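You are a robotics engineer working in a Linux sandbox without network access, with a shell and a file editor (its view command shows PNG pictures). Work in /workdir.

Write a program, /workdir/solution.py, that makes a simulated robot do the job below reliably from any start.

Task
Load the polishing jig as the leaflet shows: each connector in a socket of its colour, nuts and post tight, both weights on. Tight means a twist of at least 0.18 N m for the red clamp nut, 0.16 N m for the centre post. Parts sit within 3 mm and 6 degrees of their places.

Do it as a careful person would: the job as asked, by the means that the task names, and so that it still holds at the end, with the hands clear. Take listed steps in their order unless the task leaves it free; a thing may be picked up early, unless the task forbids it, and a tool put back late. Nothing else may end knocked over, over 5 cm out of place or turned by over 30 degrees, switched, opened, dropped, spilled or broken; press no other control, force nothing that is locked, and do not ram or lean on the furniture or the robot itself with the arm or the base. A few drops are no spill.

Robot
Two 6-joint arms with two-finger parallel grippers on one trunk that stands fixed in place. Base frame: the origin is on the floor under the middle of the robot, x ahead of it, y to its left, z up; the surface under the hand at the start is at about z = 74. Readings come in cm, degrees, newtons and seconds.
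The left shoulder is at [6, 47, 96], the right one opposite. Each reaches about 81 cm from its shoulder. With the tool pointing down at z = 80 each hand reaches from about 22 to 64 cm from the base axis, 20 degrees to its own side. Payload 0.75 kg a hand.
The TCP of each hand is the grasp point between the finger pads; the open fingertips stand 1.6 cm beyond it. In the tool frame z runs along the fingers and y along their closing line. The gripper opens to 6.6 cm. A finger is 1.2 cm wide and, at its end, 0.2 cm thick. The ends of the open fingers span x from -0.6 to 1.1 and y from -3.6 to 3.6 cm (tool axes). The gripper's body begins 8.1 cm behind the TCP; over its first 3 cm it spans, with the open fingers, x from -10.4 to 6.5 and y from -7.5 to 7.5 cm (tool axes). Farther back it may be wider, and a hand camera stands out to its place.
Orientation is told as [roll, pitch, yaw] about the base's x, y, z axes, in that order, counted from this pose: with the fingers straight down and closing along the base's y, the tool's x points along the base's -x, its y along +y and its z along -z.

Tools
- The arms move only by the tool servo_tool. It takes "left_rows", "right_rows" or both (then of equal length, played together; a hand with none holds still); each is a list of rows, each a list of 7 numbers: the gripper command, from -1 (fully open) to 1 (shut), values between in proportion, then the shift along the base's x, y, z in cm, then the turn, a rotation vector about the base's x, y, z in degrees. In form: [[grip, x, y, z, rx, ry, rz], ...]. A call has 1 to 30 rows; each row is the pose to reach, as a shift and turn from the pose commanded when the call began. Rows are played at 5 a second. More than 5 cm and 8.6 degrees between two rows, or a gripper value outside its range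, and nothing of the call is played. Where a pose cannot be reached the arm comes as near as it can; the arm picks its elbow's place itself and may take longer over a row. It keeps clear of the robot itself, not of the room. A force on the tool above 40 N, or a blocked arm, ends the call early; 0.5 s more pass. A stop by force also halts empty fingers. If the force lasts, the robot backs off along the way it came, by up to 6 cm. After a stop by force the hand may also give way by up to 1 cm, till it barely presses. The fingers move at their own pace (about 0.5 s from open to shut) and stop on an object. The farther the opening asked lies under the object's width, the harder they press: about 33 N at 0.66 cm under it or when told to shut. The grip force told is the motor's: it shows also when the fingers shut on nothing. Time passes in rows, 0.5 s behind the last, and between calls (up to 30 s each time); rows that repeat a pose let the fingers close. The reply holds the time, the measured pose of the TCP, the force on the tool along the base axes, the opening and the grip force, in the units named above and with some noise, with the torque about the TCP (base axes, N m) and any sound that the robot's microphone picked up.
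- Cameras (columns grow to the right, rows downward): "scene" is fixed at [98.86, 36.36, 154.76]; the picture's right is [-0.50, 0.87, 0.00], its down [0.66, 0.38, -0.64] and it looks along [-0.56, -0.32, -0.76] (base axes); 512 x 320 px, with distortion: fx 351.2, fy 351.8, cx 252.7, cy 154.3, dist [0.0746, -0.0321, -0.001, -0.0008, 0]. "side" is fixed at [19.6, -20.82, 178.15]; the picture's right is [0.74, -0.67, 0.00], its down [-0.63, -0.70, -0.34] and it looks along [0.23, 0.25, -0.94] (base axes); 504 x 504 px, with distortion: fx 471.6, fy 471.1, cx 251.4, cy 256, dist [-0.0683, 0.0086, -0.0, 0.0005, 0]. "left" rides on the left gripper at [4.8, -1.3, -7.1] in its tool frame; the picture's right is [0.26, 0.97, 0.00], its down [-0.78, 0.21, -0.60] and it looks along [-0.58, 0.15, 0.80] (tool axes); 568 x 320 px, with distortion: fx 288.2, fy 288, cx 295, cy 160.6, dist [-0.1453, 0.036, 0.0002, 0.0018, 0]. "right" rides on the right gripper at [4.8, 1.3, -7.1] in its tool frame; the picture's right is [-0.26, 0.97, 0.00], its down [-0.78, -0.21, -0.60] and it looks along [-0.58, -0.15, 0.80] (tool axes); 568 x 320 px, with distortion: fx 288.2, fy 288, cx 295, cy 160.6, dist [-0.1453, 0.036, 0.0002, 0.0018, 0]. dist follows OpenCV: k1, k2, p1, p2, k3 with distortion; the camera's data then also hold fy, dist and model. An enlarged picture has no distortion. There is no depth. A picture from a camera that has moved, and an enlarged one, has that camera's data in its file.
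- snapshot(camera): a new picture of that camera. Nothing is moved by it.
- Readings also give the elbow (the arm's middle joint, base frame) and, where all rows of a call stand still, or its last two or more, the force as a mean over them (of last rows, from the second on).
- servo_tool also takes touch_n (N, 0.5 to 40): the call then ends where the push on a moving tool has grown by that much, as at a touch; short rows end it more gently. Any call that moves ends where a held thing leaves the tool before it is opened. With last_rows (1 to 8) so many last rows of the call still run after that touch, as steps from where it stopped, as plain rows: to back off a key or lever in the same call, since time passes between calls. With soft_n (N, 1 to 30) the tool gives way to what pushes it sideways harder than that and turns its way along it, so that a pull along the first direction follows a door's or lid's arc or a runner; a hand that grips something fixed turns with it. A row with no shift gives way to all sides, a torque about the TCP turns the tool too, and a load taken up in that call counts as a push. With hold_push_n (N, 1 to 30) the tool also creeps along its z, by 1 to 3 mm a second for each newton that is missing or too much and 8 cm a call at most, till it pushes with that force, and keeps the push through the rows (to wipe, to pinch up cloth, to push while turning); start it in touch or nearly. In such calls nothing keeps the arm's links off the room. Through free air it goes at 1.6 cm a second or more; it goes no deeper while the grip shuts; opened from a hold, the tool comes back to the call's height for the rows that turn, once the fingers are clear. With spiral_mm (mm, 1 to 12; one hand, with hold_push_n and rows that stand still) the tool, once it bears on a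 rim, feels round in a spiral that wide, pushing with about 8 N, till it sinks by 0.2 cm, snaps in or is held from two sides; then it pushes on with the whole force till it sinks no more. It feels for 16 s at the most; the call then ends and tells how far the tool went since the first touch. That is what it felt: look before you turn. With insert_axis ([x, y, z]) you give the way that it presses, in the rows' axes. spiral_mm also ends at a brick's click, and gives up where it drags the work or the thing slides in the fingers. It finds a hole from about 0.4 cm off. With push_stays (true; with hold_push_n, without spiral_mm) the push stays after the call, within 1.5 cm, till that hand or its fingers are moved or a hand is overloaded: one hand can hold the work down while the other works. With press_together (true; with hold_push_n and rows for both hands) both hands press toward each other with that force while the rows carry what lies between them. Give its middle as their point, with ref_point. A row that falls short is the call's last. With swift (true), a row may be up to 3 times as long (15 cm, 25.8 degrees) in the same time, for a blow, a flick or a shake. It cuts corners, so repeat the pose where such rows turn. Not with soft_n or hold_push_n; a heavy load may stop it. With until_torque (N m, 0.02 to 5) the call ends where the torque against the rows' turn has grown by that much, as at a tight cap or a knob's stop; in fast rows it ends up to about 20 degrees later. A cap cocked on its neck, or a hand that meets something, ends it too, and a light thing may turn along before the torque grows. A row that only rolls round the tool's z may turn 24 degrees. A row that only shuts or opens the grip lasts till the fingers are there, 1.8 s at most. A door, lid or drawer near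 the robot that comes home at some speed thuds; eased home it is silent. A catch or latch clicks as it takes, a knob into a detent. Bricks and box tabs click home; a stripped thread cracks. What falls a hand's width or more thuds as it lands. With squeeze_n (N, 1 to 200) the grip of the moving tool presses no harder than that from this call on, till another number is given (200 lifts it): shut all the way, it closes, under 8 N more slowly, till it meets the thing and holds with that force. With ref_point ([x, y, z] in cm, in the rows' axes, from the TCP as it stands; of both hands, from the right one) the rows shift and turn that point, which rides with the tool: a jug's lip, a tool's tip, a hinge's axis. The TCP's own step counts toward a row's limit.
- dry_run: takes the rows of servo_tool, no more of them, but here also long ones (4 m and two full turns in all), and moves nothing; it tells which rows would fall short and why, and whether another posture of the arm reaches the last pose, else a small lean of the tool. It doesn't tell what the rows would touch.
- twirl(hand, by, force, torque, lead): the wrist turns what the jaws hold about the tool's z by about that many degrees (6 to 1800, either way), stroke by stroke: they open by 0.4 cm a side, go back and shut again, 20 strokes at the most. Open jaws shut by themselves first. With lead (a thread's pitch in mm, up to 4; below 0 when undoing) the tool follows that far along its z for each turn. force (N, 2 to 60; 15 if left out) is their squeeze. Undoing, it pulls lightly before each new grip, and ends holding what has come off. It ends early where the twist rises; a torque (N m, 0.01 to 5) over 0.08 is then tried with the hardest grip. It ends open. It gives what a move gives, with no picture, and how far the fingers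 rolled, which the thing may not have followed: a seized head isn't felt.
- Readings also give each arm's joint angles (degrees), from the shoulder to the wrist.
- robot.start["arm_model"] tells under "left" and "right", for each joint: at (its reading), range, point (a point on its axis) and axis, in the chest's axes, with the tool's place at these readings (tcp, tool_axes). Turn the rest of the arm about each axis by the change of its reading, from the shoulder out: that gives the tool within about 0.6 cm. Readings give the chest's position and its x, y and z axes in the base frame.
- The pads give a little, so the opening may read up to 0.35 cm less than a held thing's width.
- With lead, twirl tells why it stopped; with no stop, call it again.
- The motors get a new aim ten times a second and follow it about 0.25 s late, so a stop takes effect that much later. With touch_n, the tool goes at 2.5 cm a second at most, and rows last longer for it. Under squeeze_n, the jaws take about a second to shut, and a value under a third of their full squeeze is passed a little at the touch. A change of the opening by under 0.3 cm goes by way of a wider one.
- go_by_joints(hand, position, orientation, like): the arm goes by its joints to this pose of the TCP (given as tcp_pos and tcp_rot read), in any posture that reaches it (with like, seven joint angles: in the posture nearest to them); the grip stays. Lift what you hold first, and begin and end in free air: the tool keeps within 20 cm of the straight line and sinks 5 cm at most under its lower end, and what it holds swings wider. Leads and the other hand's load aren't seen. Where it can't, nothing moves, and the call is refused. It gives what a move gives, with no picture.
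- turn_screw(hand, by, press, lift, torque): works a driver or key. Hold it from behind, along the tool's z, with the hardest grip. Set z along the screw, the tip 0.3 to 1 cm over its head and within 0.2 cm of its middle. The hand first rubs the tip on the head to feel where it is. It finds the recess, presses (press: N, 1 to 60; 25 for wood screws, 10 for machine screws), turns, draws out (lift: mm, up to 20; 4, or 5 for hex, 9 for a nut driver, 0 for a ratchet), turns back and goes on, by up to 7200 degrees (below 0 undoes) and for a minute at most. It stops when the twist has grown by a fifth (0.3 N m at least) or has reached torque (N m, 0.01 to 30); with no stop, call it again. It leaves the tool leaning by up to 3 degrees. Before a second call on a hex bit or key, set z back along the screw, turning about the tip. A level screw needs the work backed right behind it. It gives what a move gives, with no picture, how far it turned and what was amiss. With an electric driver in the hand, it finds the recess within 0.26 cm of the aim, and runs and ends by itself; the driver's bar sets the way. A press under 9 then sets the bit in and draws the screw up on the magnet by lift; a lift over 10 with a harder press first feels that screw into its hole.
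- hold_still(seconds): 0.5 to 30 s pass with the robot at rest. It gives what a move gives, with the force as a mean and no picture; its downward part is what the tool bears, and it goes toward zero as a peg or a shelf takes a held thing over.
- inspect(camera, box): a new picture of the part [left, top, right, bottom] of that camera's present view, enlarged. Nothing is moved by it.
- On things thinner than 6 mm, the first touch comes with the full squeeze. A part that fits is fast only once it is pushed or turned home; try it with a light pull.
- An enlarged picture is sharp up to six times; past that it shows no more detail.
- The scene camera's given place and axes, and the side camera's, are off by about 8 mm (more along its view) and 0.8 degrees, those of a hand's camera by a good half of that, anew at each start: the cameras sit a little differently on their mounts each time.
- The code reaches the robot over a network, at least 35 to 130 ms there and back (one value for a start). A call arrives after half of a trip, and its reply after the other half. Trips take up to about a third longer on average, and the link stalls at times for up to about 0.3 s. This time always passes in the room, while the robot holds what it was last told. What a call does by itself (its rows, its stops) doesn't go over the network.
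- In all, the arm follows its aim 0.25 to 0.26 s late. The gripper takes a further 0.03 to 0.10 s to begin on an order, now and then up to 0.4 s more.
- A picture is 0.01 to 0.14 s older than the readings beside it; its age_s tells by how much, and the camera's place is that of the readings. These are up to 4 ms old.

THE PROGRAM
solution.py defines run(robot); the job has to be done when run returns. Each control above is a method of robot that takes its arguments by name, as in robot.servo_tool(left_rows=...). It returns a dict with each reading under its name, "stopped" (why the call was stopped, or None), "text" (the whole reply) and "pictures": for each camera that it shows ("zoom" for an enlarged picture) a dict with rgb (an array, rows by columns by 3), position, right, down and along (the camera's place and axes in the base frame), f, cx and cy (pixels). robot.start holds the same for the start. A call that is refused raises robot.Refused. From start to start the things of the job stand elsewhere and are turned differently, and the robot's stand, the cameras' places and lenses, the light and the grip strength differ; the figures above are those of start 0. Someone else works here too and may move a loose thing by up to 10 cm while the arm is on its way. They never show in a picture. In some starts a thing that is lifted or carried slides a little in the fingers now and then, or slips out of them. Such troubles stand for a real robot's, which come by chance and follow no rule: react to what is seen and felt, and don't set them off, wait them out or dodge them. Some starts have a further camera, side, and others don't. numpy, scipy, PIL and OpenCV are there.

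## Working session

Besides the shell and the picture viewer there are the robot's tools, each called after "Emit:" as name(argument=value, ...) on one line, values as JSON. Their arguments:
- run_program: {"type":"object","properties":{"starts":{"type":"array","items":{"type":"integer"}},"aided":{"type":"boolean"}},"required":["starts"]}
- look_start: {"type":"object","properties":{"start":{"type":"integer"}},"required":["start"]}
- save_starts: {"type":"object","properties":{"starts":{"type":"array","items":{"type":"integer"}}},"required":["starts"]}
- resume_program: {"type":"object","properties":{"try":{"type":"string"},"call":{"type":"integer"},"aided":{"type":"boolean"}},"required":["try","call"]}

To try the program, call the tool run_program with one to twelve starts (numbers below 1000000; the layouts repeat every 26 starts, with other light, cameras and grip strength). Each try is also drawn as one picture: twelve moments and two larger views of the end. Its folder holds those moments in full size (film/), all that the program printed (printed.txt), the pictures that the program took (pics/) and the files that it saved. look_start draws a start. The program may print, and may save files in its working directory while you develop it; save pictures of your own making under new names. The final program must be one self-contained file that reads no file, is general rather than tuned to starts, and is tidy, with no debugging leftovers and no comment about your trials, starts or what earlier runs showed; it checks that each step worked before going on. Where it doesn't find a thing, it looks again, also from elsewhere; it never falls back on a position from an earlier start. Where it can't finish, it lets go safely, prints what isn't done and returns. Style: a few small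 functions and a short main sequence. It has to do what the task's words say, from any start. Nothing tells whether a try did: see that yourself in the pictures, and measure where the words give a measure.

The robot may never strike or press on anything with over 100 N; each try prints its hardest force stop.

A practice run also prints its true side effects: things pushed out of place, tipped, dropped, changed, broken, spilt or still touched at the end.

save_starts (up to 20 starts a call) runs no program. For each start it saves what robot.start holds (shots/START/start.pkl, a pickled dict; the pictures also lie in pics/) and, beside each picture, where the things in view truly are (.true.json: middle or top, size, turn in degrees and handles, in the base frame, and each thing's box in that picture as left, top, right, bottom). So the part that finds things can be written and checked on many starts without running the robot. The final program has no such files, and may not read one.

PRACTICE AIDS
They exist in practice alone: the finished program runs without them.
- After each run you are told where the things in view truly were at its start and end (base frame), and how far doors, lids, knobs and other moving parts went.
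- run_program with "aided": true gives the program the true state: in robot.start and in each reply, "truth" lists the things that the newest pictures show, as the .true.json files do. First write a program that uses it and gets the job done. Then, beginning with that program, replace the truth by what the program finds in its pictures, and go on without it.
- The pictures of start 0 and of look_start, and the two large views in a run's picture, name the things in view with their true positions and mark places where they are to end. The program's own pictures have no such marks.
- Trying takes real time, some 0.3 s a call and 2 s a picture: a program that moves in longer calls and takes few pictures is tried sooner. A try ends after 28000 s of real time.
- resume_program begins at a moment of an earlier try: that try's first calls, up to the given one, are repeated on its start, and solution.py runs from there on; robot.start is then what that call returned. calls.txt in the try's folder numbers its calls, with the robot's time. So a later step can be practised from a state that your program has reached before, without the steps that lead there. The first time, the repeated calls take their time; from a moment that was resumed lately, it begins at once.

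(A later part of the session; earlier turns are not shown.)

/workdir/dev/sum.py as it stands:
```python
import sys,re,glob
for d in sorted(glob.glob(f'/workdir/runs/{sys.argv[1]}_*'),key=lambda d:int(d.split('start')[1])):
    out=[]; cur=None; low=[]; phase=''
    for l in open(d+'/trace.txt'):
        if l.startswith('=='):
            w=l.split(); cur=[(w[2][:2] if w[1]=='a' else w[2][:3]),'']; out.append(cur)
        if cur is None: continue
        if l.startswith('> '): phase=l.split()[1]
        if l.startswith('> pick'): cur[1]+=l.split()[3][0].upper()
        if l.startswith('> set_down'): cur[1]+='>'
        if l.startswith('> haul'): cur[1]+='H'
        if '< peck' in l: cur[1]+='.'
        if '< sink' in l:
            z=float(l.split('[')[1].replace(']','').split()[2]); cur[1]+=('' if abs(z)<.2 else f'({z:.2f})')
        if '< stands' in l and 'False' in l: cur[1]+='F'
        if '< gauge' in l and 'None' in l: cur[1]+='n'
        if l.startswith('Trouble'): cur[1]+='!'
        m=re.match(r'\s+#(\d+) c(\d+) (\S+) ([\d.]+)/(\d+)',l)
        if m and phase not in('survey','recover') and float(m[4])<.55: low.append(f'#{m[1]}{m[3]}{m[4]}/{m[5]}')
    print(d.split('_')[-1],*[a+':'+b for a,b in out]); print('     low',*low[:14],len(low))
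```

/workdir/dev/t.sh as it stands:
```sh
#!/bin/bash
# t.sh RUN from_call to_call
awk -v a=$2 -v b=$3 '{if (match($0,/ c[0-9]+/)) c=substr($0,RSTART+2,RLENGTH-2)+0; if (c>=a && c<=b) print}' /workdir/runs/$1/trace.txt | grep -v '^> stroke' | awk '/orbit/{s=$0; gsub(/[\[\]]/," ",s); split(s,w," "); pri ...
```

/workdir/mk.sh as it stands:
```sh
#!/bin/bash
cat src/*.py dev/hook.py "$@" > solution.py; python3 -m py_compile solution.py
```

View /workdir/tmp/m.png

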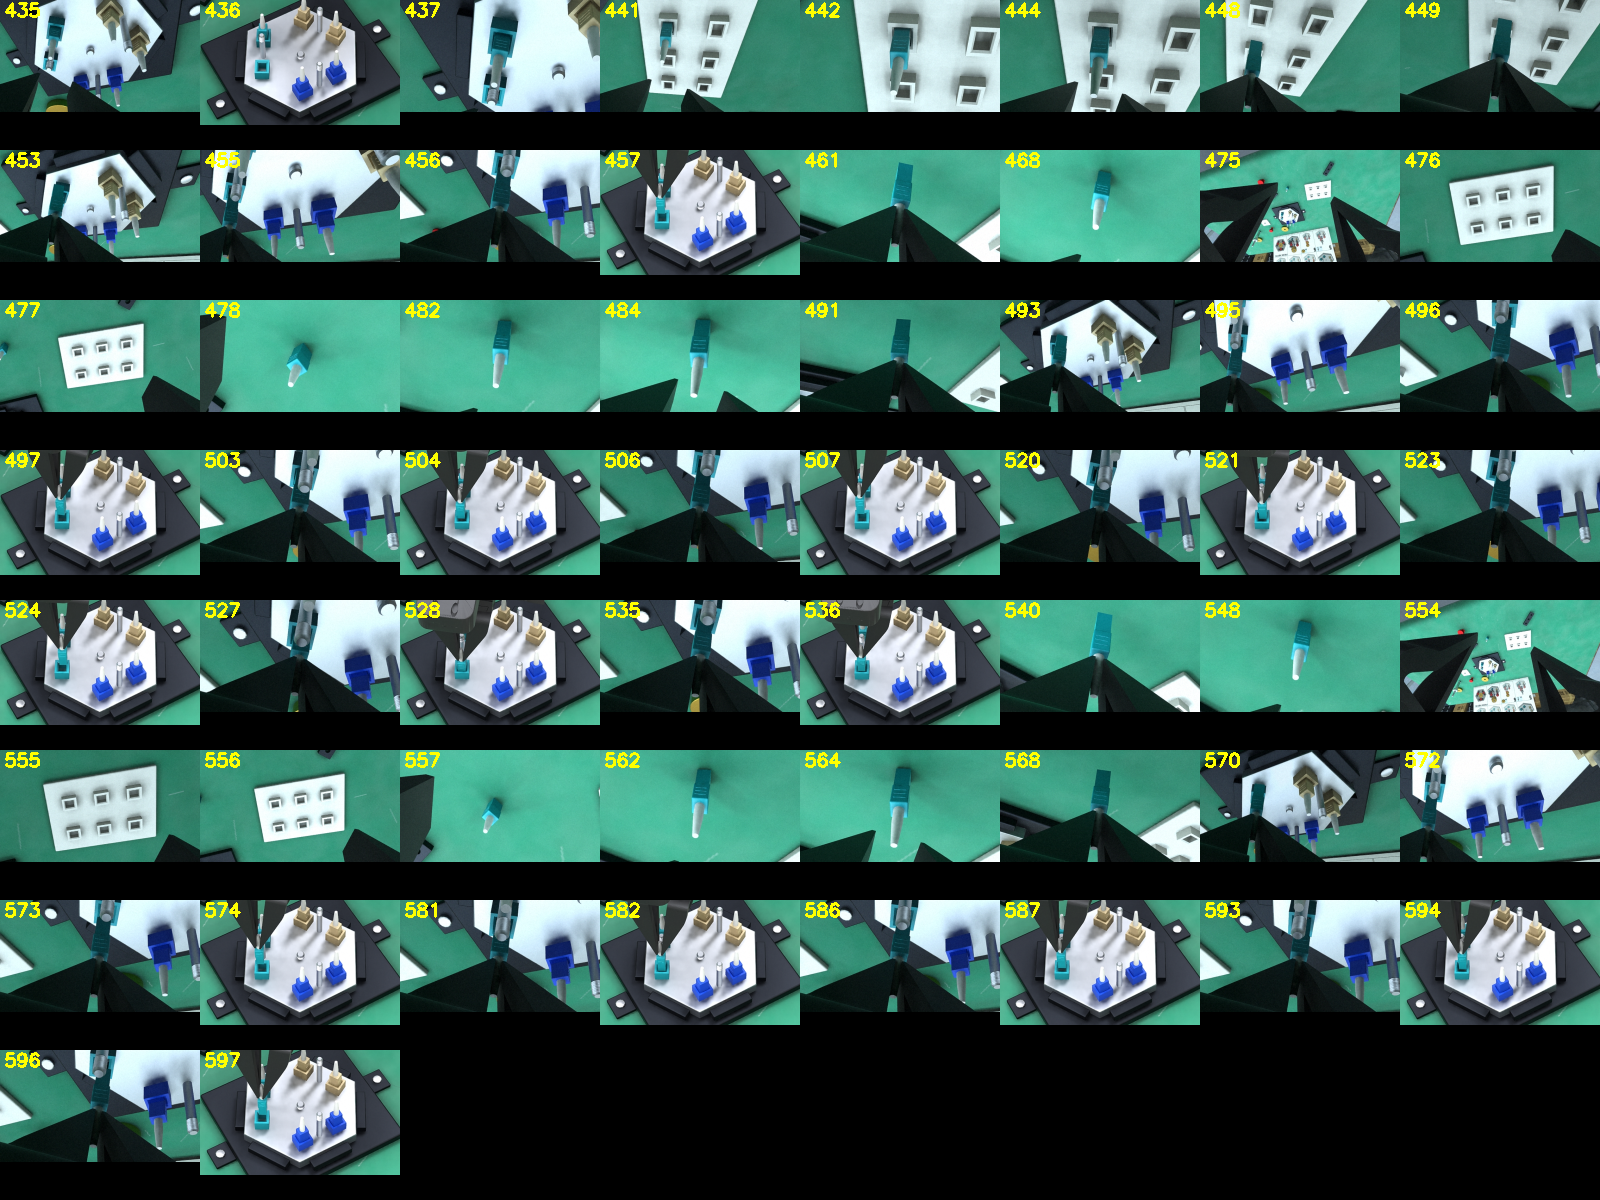

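```bash
cd /workdir && ./mk.sh dev/x2.py dev/x3.py
```

```text
(no output)
```

Emit:
run_program(starts=[103,110,111,113,114,116,117,118,119,120], aided=true)

```text
start 103: the program ran to its end; ended at 2245 s after 1412 calls; force stops 0; side effects: none; picture: runs/033_start103/film.png
truly, at the start (base frame, cm): blue stub connector middle [38.5, 21.6, 76.9], turned -89.0 degrees; blue stub connector middle [42.6, 18.1, 76.9], turned -89.0 degrees; clamp bar middle [62.5, 30.9, 74.4], turned 121.0 degrees; beige stub connector middle [38.6, 18.0, 76.9], turned -89.0 degrees; beige stub connector middle [42.4, 25.3, 76.9], turned -89.0 degrees; clamp bar middle [36.8, -1.1, 74.4], turned -61.0 degrees; teal stub connector middle [38.4, 25.2, 76.9], turned -89.0 degrees; teal stub connector middle [42.5, 21.7, 76.9], turned -89.0 degrees; clamp bar middle [31.1, 28.0, 74.4], turned 138.0 degrees; ring weight middle [62.4, -5.6, 74.7], turned 77.0 degrees; ring weight middle [69.3, -30.9, 74.7], turned 23.0 degrees; red clamp nut middle [62.9, 2.5, 75.4], turned 76.0 degrees; red clamp nut middle [41.2, -20.8, 76.0], turned 13.0 degrees; red clamp nut middle [59.9, -14.5, 75.4], turned 27.0 degrees; centre post middle [60.8, -24.9, 79.8], turned 60.0 degrees; connector rack middle [40.5, 21.6, 74.7], turned -89.0 degrees
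truly, at the end (base frame, cm): blue stub connector middle [54.8, 3.8, 78.5], turned -91.0 degrees; blue stub connector middle [54.8, 0.0, 78.5], turned -91.0 degrees; clamp bar middle [54.8, 1.9, 79.1], turned 90.0 degrees; beige stub connector middle [47.5, 4.4, 78.5], turned 29.0 degrees; beige stub connector middle [50.8, 6.3, 78.5], turned 29.0 degrees; clamp bar middle [49.2, 5.4, 79.1], turned 30.0 degrees; teal stub connector middle [50.7, -2.2, 78.5], turned -31.0 degrees; teal stub connector middle [47.4, -0.2, 78.5], turned -31.0 degrees; clamp bar middle [49.1, -1.2, 79.1], turned -31.0 degrees; ring weight middle [51.0, 2.1, 86.1], turned 77.0 degrees; ring weight middle [51.0, 2.1, 84.7], turned 53.0 degrees; red clamp nut middle [54.8, 1.9, 80.9], turned 77.0 degrees; red clamp nut middle [49.2, 5.3, 80.9], turned 90.0 degrees; red clamp nut middle [49.0, -1.3, 80.9], turned -21.0 degrees; centre post middle [51.0, 2.0, 82.0], turned 64.0 degrees; nut board middle [43.1, -26.4, 74.6], turned -94.0 degrees
c411 Trouble with a teal connector: it would not go on.
c1409 The jig is loaded.
c1412 cpu 115 pics 438

start 110: the program ran to its end; ended at 2139 s after 1372 calls; force stops 0; side effects: none; picture: runs/033_start110/film.png
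truly, at the start (base frame, cm): blue stub connector middle [56.7, 18.2, 76.9], turned -117.0 degrees; blue stub connector middle [58.6, 13.2, 76.9], turned -117.0 degrees; clamp bar middle [48.3, 26.8, 74.4], turned 102.0 degrees; beige stub connector middle [55.1, 15.0, 76.9], turned -117.0 degrees; beige stub connector middle [61.9, 19.6, 76.9], turned -117.0 degrees; clamp bar middle [36.0, 9.2, 74.4], turned -12.0 degrees; teal stub connector middle [58.4, 21.4, 76.9], turned -117.0 degrees; teal stub connector middle [60.3, 16.4, 76.9], turned -117.0 degrees; clamp bar middle [54.2, -28.2, 74.4], turned -86.0 degrees; ring weight middle [26.1, -28.5, 74.7], turned 90.0 degrees; ring weight middle [42.4, -45.8, 74.7], turned -126.0 degrees; red clamp nut middle [32.4, -7.0, 75.4], turned -62.0 degrees; red clamp nut middle [38.8, -18.5, 75.4], turned -78.0 degrees; red clamp nut middle [61.0, -26.2, 75.4], turned 118.0 degrees; centre post middle [61.3, -16.0, 79.8], turned 38.0 degrees; nut board middle [44.5, -26.5, 74.6], turned -90.0 degrees
truly, at the end (base frame, cm): blue stub connector middle [54.8, -4.9, 78.5], turned -91.0 degrees; blue stub connector middle [54.9, -1.2, 78.5], turned -90.0 degrees; clamp bar middle [49.0, -6.3, 79.1], turned 148.0 degrees; beige stub connector middle [47.5, -0.6, 78.5], turned -151.0 degrees; beige stub connector middle [50.8, 1.3, 78.5], turned -151.0 degrees; clamp bar middle [49.1, 0.3, 79.1], turned 29.0 degrees; teal stub connector middle [47.4, -5.3, 78.5], turned 149.0 degrees; teal stub connector middle [50.6, -7.3, 78.5], turned 149.0 degrees; clamp bar middle [54.9, -3.0, 79.1], turned -91.0 degrees; ring weight middle [51.1, -3.0, 86.1], turned -5.0 degrees; ring weight middle [51.1, -3.0, 84.7], turned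 163.0 degrees; red clamp nut middle [49.2, 0.3, 80.9], turned -148.0 degrees; red clamp nut middle [54.8, -3.1, 80.9], turned -150.0 degrees; red clamp nut middle [49.0, -6.3, 80.9], turned 53.0 degrees; centre post middle [51.0, -3.0, 82.0], turned 85.0 degrees; nut board middle [44.5, -26.5, 74.6], turned -90.0 degrees
c1253 Trouble with the lower weight: the arm was stopped in row 7 (right hand): the held thing left the tool; the commanded pose is now the measured one.
c1369 The jig is loaded.
c1372 cpu 118 pics 417

start 111: the program ran to its end; ended at 1990 s after 1286 calls; force stops 0; side effects: none; picture: runs/033_start111/film.png
truly, at the start (base frame, cm): blue stub connector middle [45.9, 24.6, 76.9], turned -70.0 degrees; blue stub connector middle [50.9, 22.5, 76.9], turned -70.0 degrees; clamp bar middle [66.5, 26.7, 74.4], turned -176.0 degrees; beige stub connector middle [47.2, 21.2, 76.9], turned -70.0 degrees; beige stub connector middle [48.5, 29.3, 76.9], turned -70.0 degrees; clamp bar middle [65.2, 10.1, 74.4], turned -16.0 degrees; teal stub connector middle [44.7, 28.0, 76.9], turned -70.0 degrees; teal stub connector middle [49.7, 25.9, 76.9], turned -70.0 degrees; clamp bar middle [40.2, 1.1, 74.4], turned -73.0 degrees; ring weight middle [61.0, -12.8, 74.7], turned -147.0 degrees; ring weight middle [55.3, -23.9, 74.7], turned -88.0 degrees; red clamp nut middle [48.4, -26.4, 75.4], turned 167.0 degrees; red clamp nut middle [33.5, -27.3, 76.0], turned 180.0 degrees; red clamp nut middle [33.4, -9.1, 75.4], turned -170.0 degrees; centre post middle [58.4, -34.5, 79.8], turned -146.0 degrees; nut board middle [35.1, -21.7, 74.6], turned -117.0 degrees
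truly, at the end (base frame, cm): blue stub connector middle [54.8, 0.1, 78.5], turned -91.0 degrees; blue stub connector middle [54.8, 3.8, 78.5], turned -91.0 degrees; clamp bar middle [54.8, 2.0, 79.1], turned 90.0 degrees; beige stub connector middle [47.5, 4.4, 78.5], turned 29.0 degrees; beige stub connector middle [50.8, 6.3, 78.5], turned 29.0 degrees; clamp bar middle [49.0, -1.2, 79.1], turned -30.0 degrees; teal stub connector middle [50.7, -2.2, 78.5], turned 149.0 degrees; teal stub connector middle [47.4, -0.2, 78.5], turned -31.0 degrees; clamp bar middle [49.2, 5.4, 79.1], turned 30.0 degrees; ring weight middle [51.0, 2.1, 86.1], turned -163.0 degrees; ring weight middle [51.0, 2.0, 84.7], turned -121.0 degrees; red clamp nut middle [49.0, -1.3, 80.9], turned -141.0 degrees; red clamp nut middle [49.2, 5.3, 80.9], turned 112.0 degrees; red clamp nut middle [54.8, 1.9, 80.9], turned -152.0 degrees; centre post middle [51.0, 2.0, 82.0], turned -136.0 degrees; connector rack middle [47.8, 25.2, 74.7], turned -71.0 degrees
c1282 The jig is loaded.
c1286 cpu 102 pics 398

start 113: the program ran to its end; ended at 2044 s after 1318 calls; force stops 0; side effects: none; picture: runs/033_start113/film.png
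truly, at the start (base frame, cm): blue stub connector middle [38.5, 16.1, 76.9], turned -114.0 degrees; blue stub connector middle [40.7, 11.2, 76.9], turned -114.0 degrees; clamp bar middle [54.7, 26.4, 74.4], turned -135.0 degrees; beige stub connector middle [37.1, 12.8, 76.9], turned -114.0 degrees; beige stub connector middle [43.6, 17.8, 76.9], turned -114.0 degrees; clamp bar middle [35.4, -8.9, 74.4], turned -21.0 degrees; teal stub connector middle [39.9, 19.4, 76.9], turned -114.0 degrees; teal stub connector middle [42.2, 14.5, 76.9], turned -114.0 degrees; clamp bar middle [64.5, 19.0, 74.4], turned -82.0 degrees; ring weight middle [57.9, -37.2, 74.7], turned -90.0 degrees; ring weight middle [64.9, -46.3, 74.7], turned -149.0 degrees; red clamp nut middle [59.8, -24.4, 75.4], turned -173.0 degrees; red clamp nut middle [59.0, 6.4, 75.4], turned -162.0 degrees; red clamp nut middle [57.7, -49.6, 75.4], turned -99.0 degrees; centre post middle [63.9, -8.7, 79.8], turned 58.0 degrees; connector rack middle [40.3, 15.3, 74.7], turned -114.0 degrees
truly, at the end (base frame, cm): blue stub connector middle [54.8, -6.2, 78.5], turned -91.0 degrees; blue stub connector middle [54.8, -9.9, 78.5], turned -92.0 degrees; clamp bar middle [49.2, -4.7, 79.1], turned -151.0 degrees; beige stub connector middle [50.8, -3.8, 78.5], turned -151.0 degrees; beige stub connector middle [47.5, -5.6, 78.5], turned -151.0 degrees; clamp bar middle [54.8, -8.0, 79.1], turned 90.0 degrees; teal stub connector middle [47.4, -10.3, 78.5], turned -31.0 degrees; teal stub connector middle [50.7, -12.2, 78.5], turned 149.0 degrees; clamp bar middle [49.0, -11.3, 79.1], turned -31.0 degrees; ring weight middle [51.0, -8.0, 84.7], turned -89.0 degrees; ring weight middle [51.1, -8.0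, 86.1], turned -104.0 degrees; red clamp nut middle [54.8, -8.1, 80.9], turned 174.0 degrees; red clamp nut middle [49.2, -4.7, 80.9], turned 180.0 degrees; red clamp nut middle [49.0, -11.3, 80.9], turned -35.0 degrees; centre post middle [51.0, -8.0, 82.0], turned 119.0 degrees; nut board middle [44.5, -31.5, 74.6], turned -90.0 degrees
c512 Trouble with the nut at the blue connectors: the part is not where it was.
c1315 The jig is loaded.
c1318 cpu 130 pics 427

start 114: the program ran to its end; ended at 3106 s after 2212 calls; force stops 0; side effects: none; picture: runs/033_start114/film.png
truly, at the start (base frame, cm): blue stub connector middle [43.2, 28.4, 76.9], turned -113.0 degrees; blue stub connector middle [45.4, 23.5, 76.9], turned -113.0 degrees; clamp bar middle [56.8, 16.1, 74.4], turned 34.0 degrees; beige stub connector middle [41.8, 25.1, 76.9], turned -113.0 degrees; beige stub connector middle [48.2, 30.2, 76.9], turned -113.0 degrees; clamp bar middle [62.9, 23.4, 74.4], turned 131.0 degrees; teal stub connector middle [44.5, 31.7, 76.9], turned -113.0 degrees; teal stub connector middle [46.8, 26.8, 76.9], turned -113.0 degrees; clamp bar middle [60.7, -16.7, 74.4], turned 47.0 degrees; ring weight middle [61.8, -4.8, 74.7], turned 50.0 degrees; ring weight middle [56.2, -29.2, 74.7], turned -96.0 degrees; red clamp nut middle [29.4, -10.1, 75.4], turned -6.0 degrees; red clamp nut middle [43.1, -29.0, 76.0], turned 35.0 degrees; red clamp nut middle [50.0, -25.6, 75.4], turned 36.0 degrees; centre post middle [30.8, -27.8, 79.8], turned -110.0 degrees; nut board middle [41.6, -21.8, 74.6], turned -92.0 degrees
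truly, at the end (base frame, cm): blue stub connector middle [54.8, 0.1, 78.5], turned -91.0 degrees; blue stub connector middle [54.8, 3.8, 78.5], turned -91.0 degrees; clamp bar middle [49.0, -1.2, 79.1], turned -30.0 degrees; beige stub connector middle [47.5, 4.4, 78.5], turned -151.0 degrees; beige stub connector middle [50.8, 6.3, 78.5], turned -151.0 degrees; clamp bar middle [54.7, 2.0, 79.1], turned 89.0 degrees; teal stub connector middle [47.4, -0.2, 78.5], turned -31.0 degrees; teal stub connector middle [50.7, -2.2, 78.5], turned -31.0 degrees; clamp bar middle [49.2, 5.4, 79.1], turned 28.0 degrees; ring weight middle [51.1, 1.9, 84.7], turned 93.0 degrees; ring weight middle [51.0, 2.1, 86.1], turned -113.0 degrees; red clamp nut middle [54.8, 1.9, 80.9], turned -18.0 degrees; red clamp nut middle [49.2, 5.3, 80.9], turned -27.0 degrees; red clamp nut middle [49.0, -1.3, 80.9], turned 82.0 degrees; centre post middle [51.0, 2.0, 82.0], turned -164.0 degrees; nut board middle [41.6, -21.8, 74.6], turned -92.0 degrees
c571 Trouble with a beige connector: it would not go on.
c939 Trouble with a beige connector: it would not go on.
c1018 Trouble with a beige connector: the part is not where it was.
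c2209 The jig is loaded.
c2212 cpu 212 pics 764

start 116: the program ran to its end; ended at 2081 s after 1297 calls; force stops 0; side effects: none; picture: runs/033_start116/film.png
truly, at the start (base frame, cm): blue stub connector middle [47.3, 24.6, 76.9], turned -75.0 degrees; blue stub connector middle [52.1, 22.1, 76.9], turned -75.0 degrees; clamp bar middle [55.8, 49.6, 74.4], turned 30.0 degrees; beige stub connector middle [48.2, 21.1, 76.9], turned -75.0 degrees; beige stub connector middle [50.2, 29.1, 76.9], turned -75.0 degrees; clamp bar middle [51.2, 40.6, 74.4], turned -137.0 degrees; teal stub connector middle [46.3, 28.0, 76.9], turned -75.0 degrees; teal stub connector middle [51.1, 25.6, 76.9], turned -75.0 degrees; clamp bar middle [71.2, 34.1, 74.4], turned -60.0 degrees; ring weight middle [57.6, -18.6, 74.7], turned -39.0 degrees; ring weight middle [35.6, 1.4, 74.7], turned -119.0 degrees; red clamp nut middle [69.1, 13.9, 75.4], turned 95.0 degrees; red clamp nut middle [42.1, 11.0, 75.4], turned 6.0 degrees; red clamp nut middle [35.2, -25.5, 75.4], turned 61.0 degrees; centre post middle [68.8, -27.8, 79.8], turned 167.0 degrees; nut board middle [49.5, -16.5, 74.6], turned -90.0 degrees
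truly, at the end (base frame, cm): blue stub connector middle [59.8, 5.1, 78.5], turned -91.0 degrees; blue stub connector middle [59.8, 8.8, 78.5], turned -91.0 degrees; clamp bar middle [59.8, 7.0, 79.1], turned 90.0 degrees; beige stub connector middle [52.5, 9.4, 78.5], turned 29.0 degrees; beige stub connector middle [55.9, 11.2, 78.5], turned 29.0 degrees; clamp bar middle [54.2, 10.3, 79.1], turned -151.0 degrees; teal stub connector middle [52.4, 4.8, 78.5], turned -31.0 degrees; teal stub connector middle [55.7, 2.8, 78.5], turned -31.0 degrees; clamp bar middle [54.0, 3.8, 79.1], turned -30.0 degrees; ring weight middle [56.1, 7.1, 86.1], turned -68.0 degrees; ring weight middle [56.1, 7.0, 84.7], turned -44.0 degrees; red clamp nut middle [54.2, 10.3, 80.9], turned 122.0 degrees; red clamp nut middle [59.8, 6.9, 80.9], turned -58.0 degrees; red clamp nut middle [54.0, 3.7, 80.9], turned -7.0 degrees; centre post middle [56.0, 7.0, 82.0], turned -47.0 degrees; nut board middle [49.5, -16.5, 74.6], turned -90.0 degrees
c1294 The jig is loaded.
c1297 cpu 91 pics 394

start 117: the program ran to its end; ended at 2186 s after 1427 calls; force stops 0; side effects: none; picture: runs/033_start117/film.png
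truly, at the start (base frame, cm): blue stub connector middle [53.9, 19.1, 76.9], turned -78.0 degrees; blue stub connector middle [58.6, 16.4, 76.9], turned -78.0 degrees; clamp bar middle [51.8, 38.4, 74.4], turned 127.0 degrees; beige stub connector middle [54.7, 15.6, 76.9], turned -78.0 degrees; beige stub connector middle [57.1, 23.5, 76.9], turned -78.0 degrees; clamp bar middle [42.2, -11.3, 74.4], turned -76.0 degrees; teal stub connector middle [53.2, 22.6, 76.9], turned -78.0 degrees; teal stub connector middle [57.9, 19.9, 76.9], turned -78.0 degrees; clamp bar middle [35.2, 18.1, 74.4], turned 88.0 degrees; ring weight middle [36.4, -24.5, 74.7], turned 37.0 degrees; ring weight middle [67.2, -14.3, 74.7], turned 102.0 degrees; red clamp nut middle [68.1, -29.0, 75.4], turned 82.0 degrees; red clamp nut middle [62.3, -28.1, 75.4], turned 180.0 degrees; red clamp nut middle [69.1, -38.2, 75.4], turned 104.0 degrees; centre post middle [43.5, -37.3, 79.8], turned -96.0 degrees; connector rack middle [55.9, 19.5, 74.7], turned -78.0 degrees
truly, at the end (base frame, cm): blue stub connector middle [59.8, -4.9, 78.5], turned -91.0 degrees; blue stub connector middle [59.8, -1.2, 78.5], turned -91.0 degrees; clamp bar middle [54.1, 0.4, 79.1], turned 29.0 degrees; beige stub connector middle [55.8, 1.3, 78.5], turned -151.0 degrees; beige stub connector middle [52.5, -0.6, 78.5], turned -151.0 degrees; clamp bar middle [59.8, -3.0, 79.1], turned -89.0 degrees; teal stub connector middle [52.4, -5.3, 78.5], turned -31.0 degrees; teal stub connector middle [55.6, -7.2, 78.5], turned -31.0 degrees; clamp bar middle [54.0, -6.2, 79.1], turned 149.0 degrees; ring weight middle [56.1, -3.0, 84.7], turned -55.0 degrees; ring weight middle [56.0, -2.9, 86.1], turned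 111.0 degrees; red clamp nut middle [54.0, -6.3, 80.9], turned 75.0 degrees; red clamp nut middle [59.8, -3.1, 80.9], turned 146.0 degrees; red clamp nut middle [54.2, 0.3, 80.9], turned 162.0 degrees; centre post middle [56.0, -3.0, 82.0], turned -139.0 degrees; connector rack middle [56.1, 19.4, 74.7], turned -78.0 degrees
c1423 The jig is loaded.
c1427 cpu 100 pics 413

start 118: the program ran to its end; ended at 2230 s after 1459 calls; force stops 0; side effects: none; picture: runs/033_start118/film.png
truly, at the start (base frame, cm): blue stub connector middle [42.7, 24.5, 76.9], turned -96.0 degrees; blue stub connector middle [46.3, 20.5, 76.9], turned -96.0 degrees; clamp bar middle [59.8, 32.8, 74.4], turned 0.0 degrees; beige stub connector middle [42.3, 20.9, 76.9], turned -96.0 degrees; beige stub connector middle [47.0, 27.7, 76.9], turned -96.0 degrees; clamp bar middle [63.1, 6.5, 74.4], turned -102.0 degrees; teal stub connector middle [43.1, 28.1, 76.9], turned -96.0 degrees; teal stub connector middle [46.7, 24.1, 76.9], turned -96.0 degrees; clamp bar middle [62.9, -10.7, 74.4], turned -28.0 degrees; ring weight middle [32.2, -27.1, 74.7], turned -84.0 degrees; ring weight middle [31.5, 3.5, 74.7], turned 103.0 degrees; red clamp nut middle [45.2, -9.4, 75.4], turned 10.0 degrees; red clamp nut middle [56.7, -9.8, 75.4], turned -65.0 degrees; red clamp nut middle [38.2, -21.2, 75.4], turned -17.0 degrees; centre post middle [61.9, -16.6, 79.8], turned -16.0 degrees; connector rack middle [44.7, 24.3, 74.7], turned -96.0 degrees
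truly, at the end (base frame, cm): blue stub connector middle [54.9, 3.9, 78.5], turned -91.0 degrees; blue stub connector middle [54.8, 0.1, 78.5], turned -91.0 degrees; clamp bar middle [54.9, 2.0, 79.1], turned -91.0 degrees; beige stub connector middle [50.8, 6.3, 78.5], turned 29.0 degrees; beige stub connector middle [47.5, 4.4, 78.5], turned 30.0 degrees; clamp bar middle [49.0, -1.2, 79.1], turned -31.0 degrees; teal stub connector middle [47.4, -0.2, 78.5], turned -32.0 degrees; teal stub connector middle [50.7, -2.2, 78.5], turned -31.0 degrees; clamp bar middle [49.2, 5.4, 79.1], turned 29.0 degrees; ring weight middle [51.0, 2.1, 86.1], turned -142.0 degrees; ring weight middle [51.1, 2.0, 84.7], turned 164.0 degrees; red clamp nut middle [49.2, 5.3, 80.9], turned 54.0 degrees; red clamp nut middle [49.0, -1.3, 80.9], turned -78.0 degrees; red clamp nut middle [54.8, 1.9, 80.9], turned -89.0 degrees; centre post middle [51.0, 2.0, 82.0], turned 8.0 degrees; connector rack middle [44.5, 24.3, 74.7], turned -94.0 degrees
c1194 Trouble with the centre post: it slipped out.
c1455 The jig is loaded.
c1459 cpu 131 pics 461

start 119: the program ran to its end; ended at 2716 s after 1782 calls; force stops 0; side effects: none; picture: runs/033_start119/film.png
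truly, at the start (base frame, cm): blue stub connector middle [52.2, 19.8, 76.9], turned -122.0 degrees; blue stub connector middle [53.7, 14.7, 76.9], turned -122.0 degrees; clamp bar middle [44.2, 2.4, 74.4], turned -92.0 degrees; beige stub connector middle [50.3, 16.8, 76.9], turned -122.0 degrees; beige stub connector middle [57.5, 20.8, 76.9], turned -122.0 degrees; clamp bar middle [43.1, -8.1, 74.4], turned -128.0 degrees; teal stub connector middle [54.1, 22.9, 76.9], turned -122.0 degrees; teal stub connector middle [55.6, 17.7, 76.9], turned -122.0 degrees; clamp bar middle [66.8, -8.4, 74.4], turned -71.0 degrees; ring weight middle [66.6, -19.5, 74.7], turned -112.0 degrees; ring weight middle [50.5, -47.7, 74.7], turned -102.0 degrees; red clamp nut middle [62.4, 5.3, 75.4], turned 62.0 degrees; red clamp nut middle [36.0, -17.2, 75.4], turned 97.0 degrees; red clamp nut middle [75.1, -50.0, 75.4], turned 176.0 degrees; centre post middle [60.0, -35.6, 79.8], turned 144.0 degrees; connector rack middle [53.9, 18.8, 74.7], turned -122.0 degrees
truly, at the end (base frame, cm): blue stub connector middle [59.7, -9.9, 78.5], turned -91.0 degrees; blue stub connector middle [59.9, -6.2, 78.5], turned 88.0 degrees; clamp bar middle [54.2, -4.7, 79.1], turned -152.0 degrees; beige stub connector middle [55.8, -3.8, 78.5], turned -151.0 degrees; beige stub connector middle [52.5, -5.6, 78.5], turned -151.0 degrees; clamp bar middle [59.8, -8.0, 79.1], turned -91.0 degrees; teal stub connector middle [52.4, -10.2, 78.5], turned 149.0 degrees; teal stub connector middle [55.7, -12.2, 78.5], turned 149.0 degrees; clamp bar middle [54.0, -11.2, 79.1], turned -31.0 degrees; ring weight middle [56.1, -8.0, 86.1], turned -57.0 degrees; ring weight middle [56.1, -8.0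, 84.7], turned -127.0 degrees; red clamp nut middle [54.0, -11.3, 80.9], turned -82.0 degrees; red clamp nut middle [59.8, -8.1, 80.9], turned 16.0 degrees; red clamp nut middle [54.2, -4.7, 80.9], turned -136.0 degrees; centre post middle [56.0, -8.0, 82.0], turned 130.0 degrees; connector rack middle [55.2, 18.5, 74.7], turned -127.0 degrees
c1778 The jig is loaded.
c1782 cpu 159 pics 531

start 120: the program ran to its end; ended at 2441 s after 1553 calls; force stops 0; side effects: none; picture: runs/033_start120/film.png
truly, at the start (base frame, cm): blue stub connector middle [47.5, 12.1, 76.9], turned -90.0 degrees; blue stub connector middle [51.5, 8.5, 76.9], turned -90.0 degrees; clamp bar middle [48.5, 24.3, 74.4], turned 134.0 degrees; beige stub connector middle [47.5, 8.5, 76.9], turned -90.0 degrees; beige stub connector middle [51.5, 15.7, 76.9], turned -90.0 degrees; clamp bar middle [60.4, 1.6, 74.4], turned -58.0 degrees; teal stub connector middle [47.5, 15.7, 76.9], turned -90.0 degrees; teal stub connector middle [51.5, 12.1, 76.9], turned -90.0 degrees; clamp bar middle [62.0, -21.3, 74.4], turned -99.0 degrees; ring weight middle [62.4, -30.0, 74.7], turned 62.0 degrees; ring weight middle [31.7, -23.1, 74.7], turned -122.0 degrees; red clamp nut middle [52.6, -37.7, 75.4], turned -126.0 degrees; red clamp nut middle [61.0, -5.7, 75.4], turned 30.0 degrees; red clamp nut middle [43.4, -22.3, 76.0], turned -89.0 degrees; centre post middle [63.4, -13.0, 79.8], turned 84.0 degrees; connector rack middle [49.5, 12.1, 74.7], turned -90.0 degrees
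truly, at the end (base frame, cm): blue stub connector middle [54.9, -6.2, 78.5], turned -91.0 degrees; blue stub connector middle [54.8, -9.9, 78.5], turned -91.0 degrees; clamp bar middle [49.2, -4.7, 79.1], turned 30.0 degrees; beige stub connector middle [50.8, -3.8, 78.5], turned -151.0 degrees; beige stub connector middle [47.5, -5.6, 78.5], turned -151.0 degrees; clamp bar middle [49.0, -11.3, 79.1], turned 149.0 degrees; teal stub connector middle [47.4, -10.3, 78.5], turned -31.0 degrees; teal stub connector middle [50.6, -12.2, 78.5], turned 149.0 degrees; clamp bar middle [54.9, -8.0, 79.1], turned -89.0 degrees; ring weight middle [51.0, -8.0, 84.7], turned 101.0 degrees; ring weight middle [51.0, -8.0, 86.1], turned 84.0 degrees; red clamp nut middle [54.8, -8.1, 80.9], turned 177.0 degrees; red clamp nut middle [49.0, -11.3, 80.9], turned -170.0 degrees; red clamp nut middle [49.2, -4.7, 80.9], turned 156.0 degrees; centre post middle [51.0, -8.0, 82.0], turned 112.0 degrees; laser module middle [45.5, 79.5, 74.8], turned -90.0 degrees
c1391 Trouble with the lower weight: the part is not where it was.
c1472 Trouble with the upper weight: the part is not where it was.
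c1549 The jig is loaded.
c1553 cpu 156 pics 487
```

```bash
cd /workdir; python3 dev/sum.py 033; dev/t.sh 033_start103 385 420; echo ======; dev/t.sh 033_start114 225 420 | cut -c1-150 | head -120
```

```text
start103 bl:L>L. bl:L. be:L.. be:L. te:L. te:L.!>L. bar:L. bar:L. bar:L. nut:L. nut:RR. nut:R. cen:R. low:R. upp:R.
     low #414jig*0.00/0 #428jig*0.00/0 2
start110 bl:L>R. bl:L. be:L. be:L. te:L. te:L.. bar:R. bar:L. bar:L.. nut:R. nut:R. nut:R. cen:R. low:R!R. upp:R.
     low 0
start111 bl:L. bl:L. be:L. be:L. te:L. te:L. bar:L.. bar:L. bar:L. nut:L. nut:R. nut:R. cen:R. low:R. upp:R.
     low #374jig*0.00/0 #388jig*0.00/0 2
start113 bl:R. bl:R. be:R. be:L. te:L. te:R. bar:R. bar:L. bar:L. nut:R!R. nut:L. nut:R>R. cen:R. low:R. upp:R.
     low #231nut*0.00/280 1
start114 bl:R>L.. bl:L. be:L.................!>L.................!>L. be:L!L>L. te:L. te:L... bar:L. bar:R. bar:L. nut:L. nut:R. nut:R. cen:R. low:L. upp:R.
     low #149beige**0.39/303 #152beige**0.49/311 #155beige**0.43/324 #158beige**0.45/242 #161beige**0.49/308 #167beige**0.40/303 #170beige**0.53/280 #173beige**0.48/332 #176beige**0.50/294 #179beige**0.47/300 #185beige**0.49/290 #188beige**0.51/283 #191beige**0.47/291 #197beige**0.47/286 68
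start116 bl:L. bl:L. be:L. be:L. te:L.. te:L. bar:L. bar:L. bar:L. nut:L. nut:L. nut:R. cen:R>L. low:L. upp:R.
     low #384jig*0.00/0 #391jig*0.00/0 2
start117 bl:L>R. bl:L. be:L. be:L. te:L. te:L..(0.91). bar:R. bar:L. bar:L. nut:R. nut:R. nut:R. cen:RR. low:R. upp:R.
     low #253jig*0.00/0 #389jig*0.00/0 #403jig*0.00/0 3
start118 bl:L.(0.96). bl:L. be:L......(1.05).. be:L. te:L. te:L.. bar:L. bar:R. bar:L. nut:R. nut:R. nut:R. cen:R!R. low:L. upp:R.
     low #128beige*0.44/167 #130beige**0.51/281 #134beige*0.44/119 #137beige*0.50/94 #139beige**0.51/240 #140beige*0.47/128 #142beige**0.51/258 #143beige*0.47/93 #146beige*0.46/125 #148beige**0.52/265 #149beige*0.54/91 #155beige*0.43/103 #157beige**0.51/239 #158beige*0.53/148 25
start119 bl:HL>R. bl:L>R. be:L... be:LLLLLLLLLLL. te:LLLLLLLLLLLLLL. te:L>R.(0.95). bar:R. bar:R. bar:R. nut:R. nut:R. nut:L>R. cen:R. low:R. upp:R.
     low #521jig*0.00/0 #528jig*0.00/0 2
start120 bl:R>R...(0.98). bl:L. be:L.(0.94).(0.95). be:L.. te:L.(1.00).. te:L>R. bar:R. bar:L. bar:L>R. nut:R. nut:RR. nut:R. cen:R. low:RR!R. upp:R!R.(0.22)
     low #309jig*0.43/756 #312jig*0.43/752 #315jig*0.42/747 #318jig*0.41/750 #321jig*0.40/740 #324jig*0.44/747 #435weight*0.47/199 #436weight*0.03/196 #461weight*0.48/199 #462weight*0.34/198 #473weight*0.41/198 #474weight*0.40/198 12
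 #183 c392 rack* 0.92/492 [0.07 -0. 0.01 -0.13 0.12 -0.4 ]
 #184 c393 teal* 0.89/175 [0.07 -0.06 0.07 -0.48 -0.59 -2.3 ]
> insert c393 a teal connector az-103
 #185 c396 jig* 0.99/607 [-0.01 -0.03 -0.01 -0.01 -0.01 -0.03]
 #186 c398 jig* 0.97/486 [0.01 0. 0.01 -0. -0.01 0.06]
 #187 c399 teal* 0.80/122 [-0.02 -0.01 0.02 -0.31 -0.51 -4.13]
 #188 c400 jig* 0.94/833 [0.03 0.01 0.05 -0.01 0.03 -0.02]
 #189 c400 teal** 0.68/328 [-0.02 -0.01 -0.05 0.49 1.13 -1.85]
 < peck c406 [-0.03 0.05 -0.13 0.14 0.13 -0.11]
 #190 c407 teal* 0.82/95 [-0.01 0.06 0.43 -2.6 -7.78 1.55]
 #191 c408 jig* 0.96/799 [0.02 -0.01 0.03 -0. -0. -0. ]
 #192 c408 teal** 0.64/269 [0.21 -0.14 -0.03 -1.71 -3.25 -2.51]
 < miss_of c408 [0.19 1.36]
 #193 c410 teal* 0.87/179 [-0.26 0.09 -0. 1.48 4.52 -0.44]
 #194 c411 jig* 0.95/822 [0. -0. 0.01 -0.01 -0.01 -0. ]
 #195 c411 teal** 0.67/344 [0.01 -0. -0.03 0.2 0.54 0.17]
Trouble with a teal connector: it would not go on.
> recover c411 
> set_down c413 [29. 13.5 74. ] tilt 0
 #196 c416 teal* 0.94/187 [0.24 0.07 0.08 1.24 -4.15 0.7 ]
======
 #129 c226 jig* 0.94/744 [0. -0.04 -0. 0.02 -0.07 0.03]
 #130 c228 jig* 0.96/528 [-0.01 -0.01 0.01 -0.02 0.03 -0.04]
 #131 c229 blue* 0.94/142 [0.02 0.01 -0.02 -0.06 -0.57 0.06]
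 #132 c230 jig* 0.94/930 [-0.01 0.06 0.01 0. -0.01 0.03]
 #133 c230 blue** 0.92/282 [-0.07 0.06 0.08 -0.36 -0.23 -0.7 ]
 < peck c236 [0.03 0.04 -0.06 0.02 -0.29 0.15]
 #134 c237 blue* 0.91/115 [0.03 -0.01 -0.01 -0.09 -0.44 -0.98]
 #135 c238 jig* 0.93/887 [-0.01 0.03 0.01 -0.04 0.01 0.01]
 #136 c238 blue** 0.87/224 [-0.04 0.03 0. 0.65 0.85 -0.04]
 < miss_of c238 [0.04 1.01]
 < sink c245 [0.03 -0.04 0.03 0.08 0.64 -0.27]
 #137 c248 jig* 0.99/563 [0.01 0.01 -0.01 0.04 0.03 -0.03]
 #138 c249 jig* 0.95/943 [0.01 -0.07 -0.02 0.02 -0.01 -0. ]
 #139 c250 blue** 0.94/338 [0.03 -0.02 0.04 -0.3 -0.32 0.52]
 < gauge c250 0.04
 < stands c250 True
CHECKPOINT s2 250
== a beige connector c250 tNone
 < clearing_leg c250 None
 < next_leg c250 cpu 46
> pick c250 left beige az345 sl20 [41.67 25.11 74.58] tilt 0
 #140 c254 rack* 0.87/533 [0.02 -0.04 0.04 -0.17 0.04 0.14]
 #141 c255 beige* 0.76/207 [0.03 0.01 -0. 0.35 -0.13 1.73]
 #142 c257 beige* 0.81/169 [0. -0.01 0. 0.22 0.22 -1.87]
 #143 c261 rack* 0.87/423 [-0.01 0.11 0.01 0.14 0.02 -0.57]
 #144 c262 beige* 0.99/136 [0.02 0.07 0.03 1.59 -0.54 -0.57]
> insert c262 a beige connector az54
 #145 c264 jig* 0.96/708 [-0. 0.01 0.02 -0. -0.12 0.05]
 #146 c266 jig* 0.96/496 [0.01 0. -0.04 0. -0.01 -0.04]
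 #147 c267 beige* 0.82/185 [-0.28 -0.16 0.57 2.2 -2.03 -5.6 ]
 #148 c268 jig* 0.91/895 [-0.03 0.03 0.04 -0.05 0.12 -0.02]
 #149 c268 beige** 0.39/303 [0.17 0.1 -0.1 1.42 -1.51 0.15]
 < peck c278 [0.01 0.05 0.24 0.57 -0.56 0.2 ]
 #150 c279 beige* 0.74/172 [-0.58 -0.35 0.25 -4.58 8.65 0.5 ]
 #151 c280 jig* 0.90/778 [-0.01 0.02 0.02 -0.04 0.03 -0.04]
 #152 c280 beige** 0.49/311 [-0.12 -0.07 0.02 -1.39 2.44 0.18]
 < miss_of c280 [0.76 1.61]
 #153 c282 beige* 0.66/155 [0.01 -0.03 -0.01 -0.25 -0.18 0.14]
 #154 c283 jig* 0.93/808 [0.03 -0.06 -0.04 0.07 0. 0.03]
 #155 c283 beige** 0.43/324 [-0.01 -0.01 0. -0.14 0.1 0.12]
 < peck c296 [0.19 -0.16 0.66 -0.23 -0.37 0.04]
 #156 c297 beige* 0.75/182 [-0.04 0.08 0.01 1.26 0.54 -0.99]
 #157 c298 jig* 0.88/767 [-0.02 0.05 0.03 -0.04 0. -0.03]
 #158 c298 beige** 0.45/242 [-0.08 -0.02 -0.01 -0.37 1.69 1.16]
 < miss_of c298 [0.14 1.76]
 #159 c300 beige* 0.74/201 [0.06 -0.02 -0. -0.73 -1.27 -0.66]
 #160 c301 jig* 0.92/817 [0.03 -0.06 -0.03 0.05 -0. 0.02]
 #161 c301 beige** 0.49/308 [-0. -0. 0.01 0.02 -0.04 -0.05]
 < peck c314 [0.18 -0.14 0.67 0.11 -0.25 0.27]
 #162 c315 beige* 0.76/183 [0. 0.05 -0. 1.03 0.06 -0.73]
 #163 c316 jig* 0.88/755 [-0.03 0.06 0.03 -0.05 -0. -0.02]
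 #164 c316 beige** 0.55/293 [-0.13 -0.07 0.02 -1.02 2.08 0.23]
 < miss_of c316 [0.15 1.74]
 #165 c318 beige* 0.68/196 [-0.05 -0.06 0.01 -1.09 0.8 0.47]
 #166 c319 jig* 0.90/797 [0.03 -0.05 -0.03 0.05 0. 0.01]
 #167 c319 beige** 0.40/303 [-0.03 -0.05 0.06 -0.4 -0.77 0.64]
 < peck c332 [0.17 -0.12 0.61 0.12 -0.78 0.23]
 #168 c333 beige* 0.70/178 [0.17 0.14 -0.01 2.39 -2.42 -0.85]
 #169 c334 jig* 0.89/758 [-0.03 0.06 0.04 -0.07 0.01 -0.05]
 #170 c334 beige** 0.53/280 [-0.02 -0.02 0.03 0.07 -0.21 -0.03]
 < miss_of c334 [0.28 1.76]
 #171 c336 beige* 0.69/197 [0.1 0.06 -0. 0.9 -1.85 -0.39]
 #172 c337 jig* 0.92/788 [0.03 -0.06 -0.03 0.07 -0. 0.03]
 #173 c337 beige** 0.48/332 [-0.2 -0.14 0.11 -0.94 0.89 0.69]
 < peck c350 [0.41 -0.08 0.74 0.02 -0.36 -0.18]
 #174 c351 beige* 0.71/192 [-0.11 0. 0.02 0.19 1.89 -0.77]
 #175 c352 jig* 0.87/744 [-0.02 0.05 0.02 -0.03 -0. 0. ]
 #176 c352 beige** 0.50/294 [-0.01 -0.01 0.02 0.05 -0.02 0.07]
 < miss_of c352 [0.35 1.9 ]
 #177 c354 beige* 0.72/197 [0.2 0.12 -0.03 1.78 -3.11 -0.77]
 #178 c355 jig* 0.90/784 [-0. 0.01 0. 0.01 0. 0.02]
 #179 c355 beige** 0.47/300 [0. 0. 0. 0.18 -0.1 -0.08]
 < peck c368 [0.41 -0.07 0.78 -0.75 -0.63 -0.11]
 #180 c369 beige* 0.77/197 [-0.21 -0.05 0.03 -0.63 3.48 -0.47]
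 #181 c370 jig* 0.88/710 [-0.01 0.01 0.01 -0.01 0.01 -0.03]
 #182 c370 beige** 0.55/296 [0.01 0.01 -0.03 -0.13 0.31 -0.2 ]
 < miss_of c370 [0.28 1.9 ]
 #183 c372 beige* 0.71/195 [0.11 0.01 0.03 -0.27 -1.25 0.2 ]
 #184 c373 jig* 0.91/746 [0.03 -0.06 -0.04 0.03 0. 0.02]
 #185 c373 beige** 0.49/290 [0. 0. -0. 0.05 -0.08 0.07]
 < peck c386 [0.42 -0.04 0.77 0.01 -0.65 -0.34]
 #186 c387 beige* 0.74/185 [-0.06 0.04 -0.03 1.13 0.67 -0.56]
 #187 c388 jig* 0.88/715 [-0.02 0.04 0.02 -0.04 -0.02 -0.02]
 #188 c388 beige** 0.51/283 [0.06 0.05 -0.09 -0.16 0.7 0.09]
 < miss_of c388 [0.31 1.78]
 #189 c390 beige* 0.71/194 [0.01 -0.01 0.01 -0.3 -0.37 0.15]
 #190 c391 jig* 0.91/791 [-0. 0. 0. 0.03 0.01 0.01]
 #191 c391 beige** 0.47/291 [-0.04 -0.03 0.05 -0.69 0.99 -0.02]
 < peck c404 [0.26 -0.1 0.73 0.05 -0.8 0.04]
 #192 c405 beige* 0.71/186 [-0.01 -0. -0.04 0.07 -0.3 -0.22]
 #193 c406 jig* 0.87/712 [-0. 0.01 0.01 -0.02 -0. -0.04]
 #194 c406 beige** 0.55/283 [0.03 0.01 -0.04 -0.18 0.24 0.05]
 < miss_of c406 [0.43 1.74]
 #195 c408 beige* 0.69/197 [0. 0. 0.01 0.29 -0.11 0.16]
 #196 c409 jig* 0.90/782 [0. -0. -0. 0.02 0. 0.03]
 #197 c409 beige** 0.47/286 [-0.04 -0.03 0.04 -0.67 1.06 0. ]
```

```bash
cd /workdir && python3 dev/show.py 033_start114 '[144,145,146,147,149,150,152,153]' 3; cat dev/show.py
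```

```text
exec(open('/workdir/dev/env.py').read())
ims=[]; args=sys.argv[1:]; cols=int(args.pop()) if args[-1].isdigit() else 4
for run,idx in zip(args[::2],args[1::2]):
    for i in eval(idx):
        p=load(run,i)
        for v in p.views:
            if hasattr(p,'fit'): im=drawn(v,named(p.shape),p.fit,p.others,f'{i} c{p.log} {p.score:.2f}/{p.count}')
            else: im=(255*v.rgb**.8).astype(np.uint8); cv2.putText(im,f'{i} c{p.log}',(4,14),0,.5,(255,255,255),1)
            ims.append(im)
w=min(568,1500//cols); mont(ims,cols,'/workdir/tmp/m.png',(w,int(w*.63)))
```

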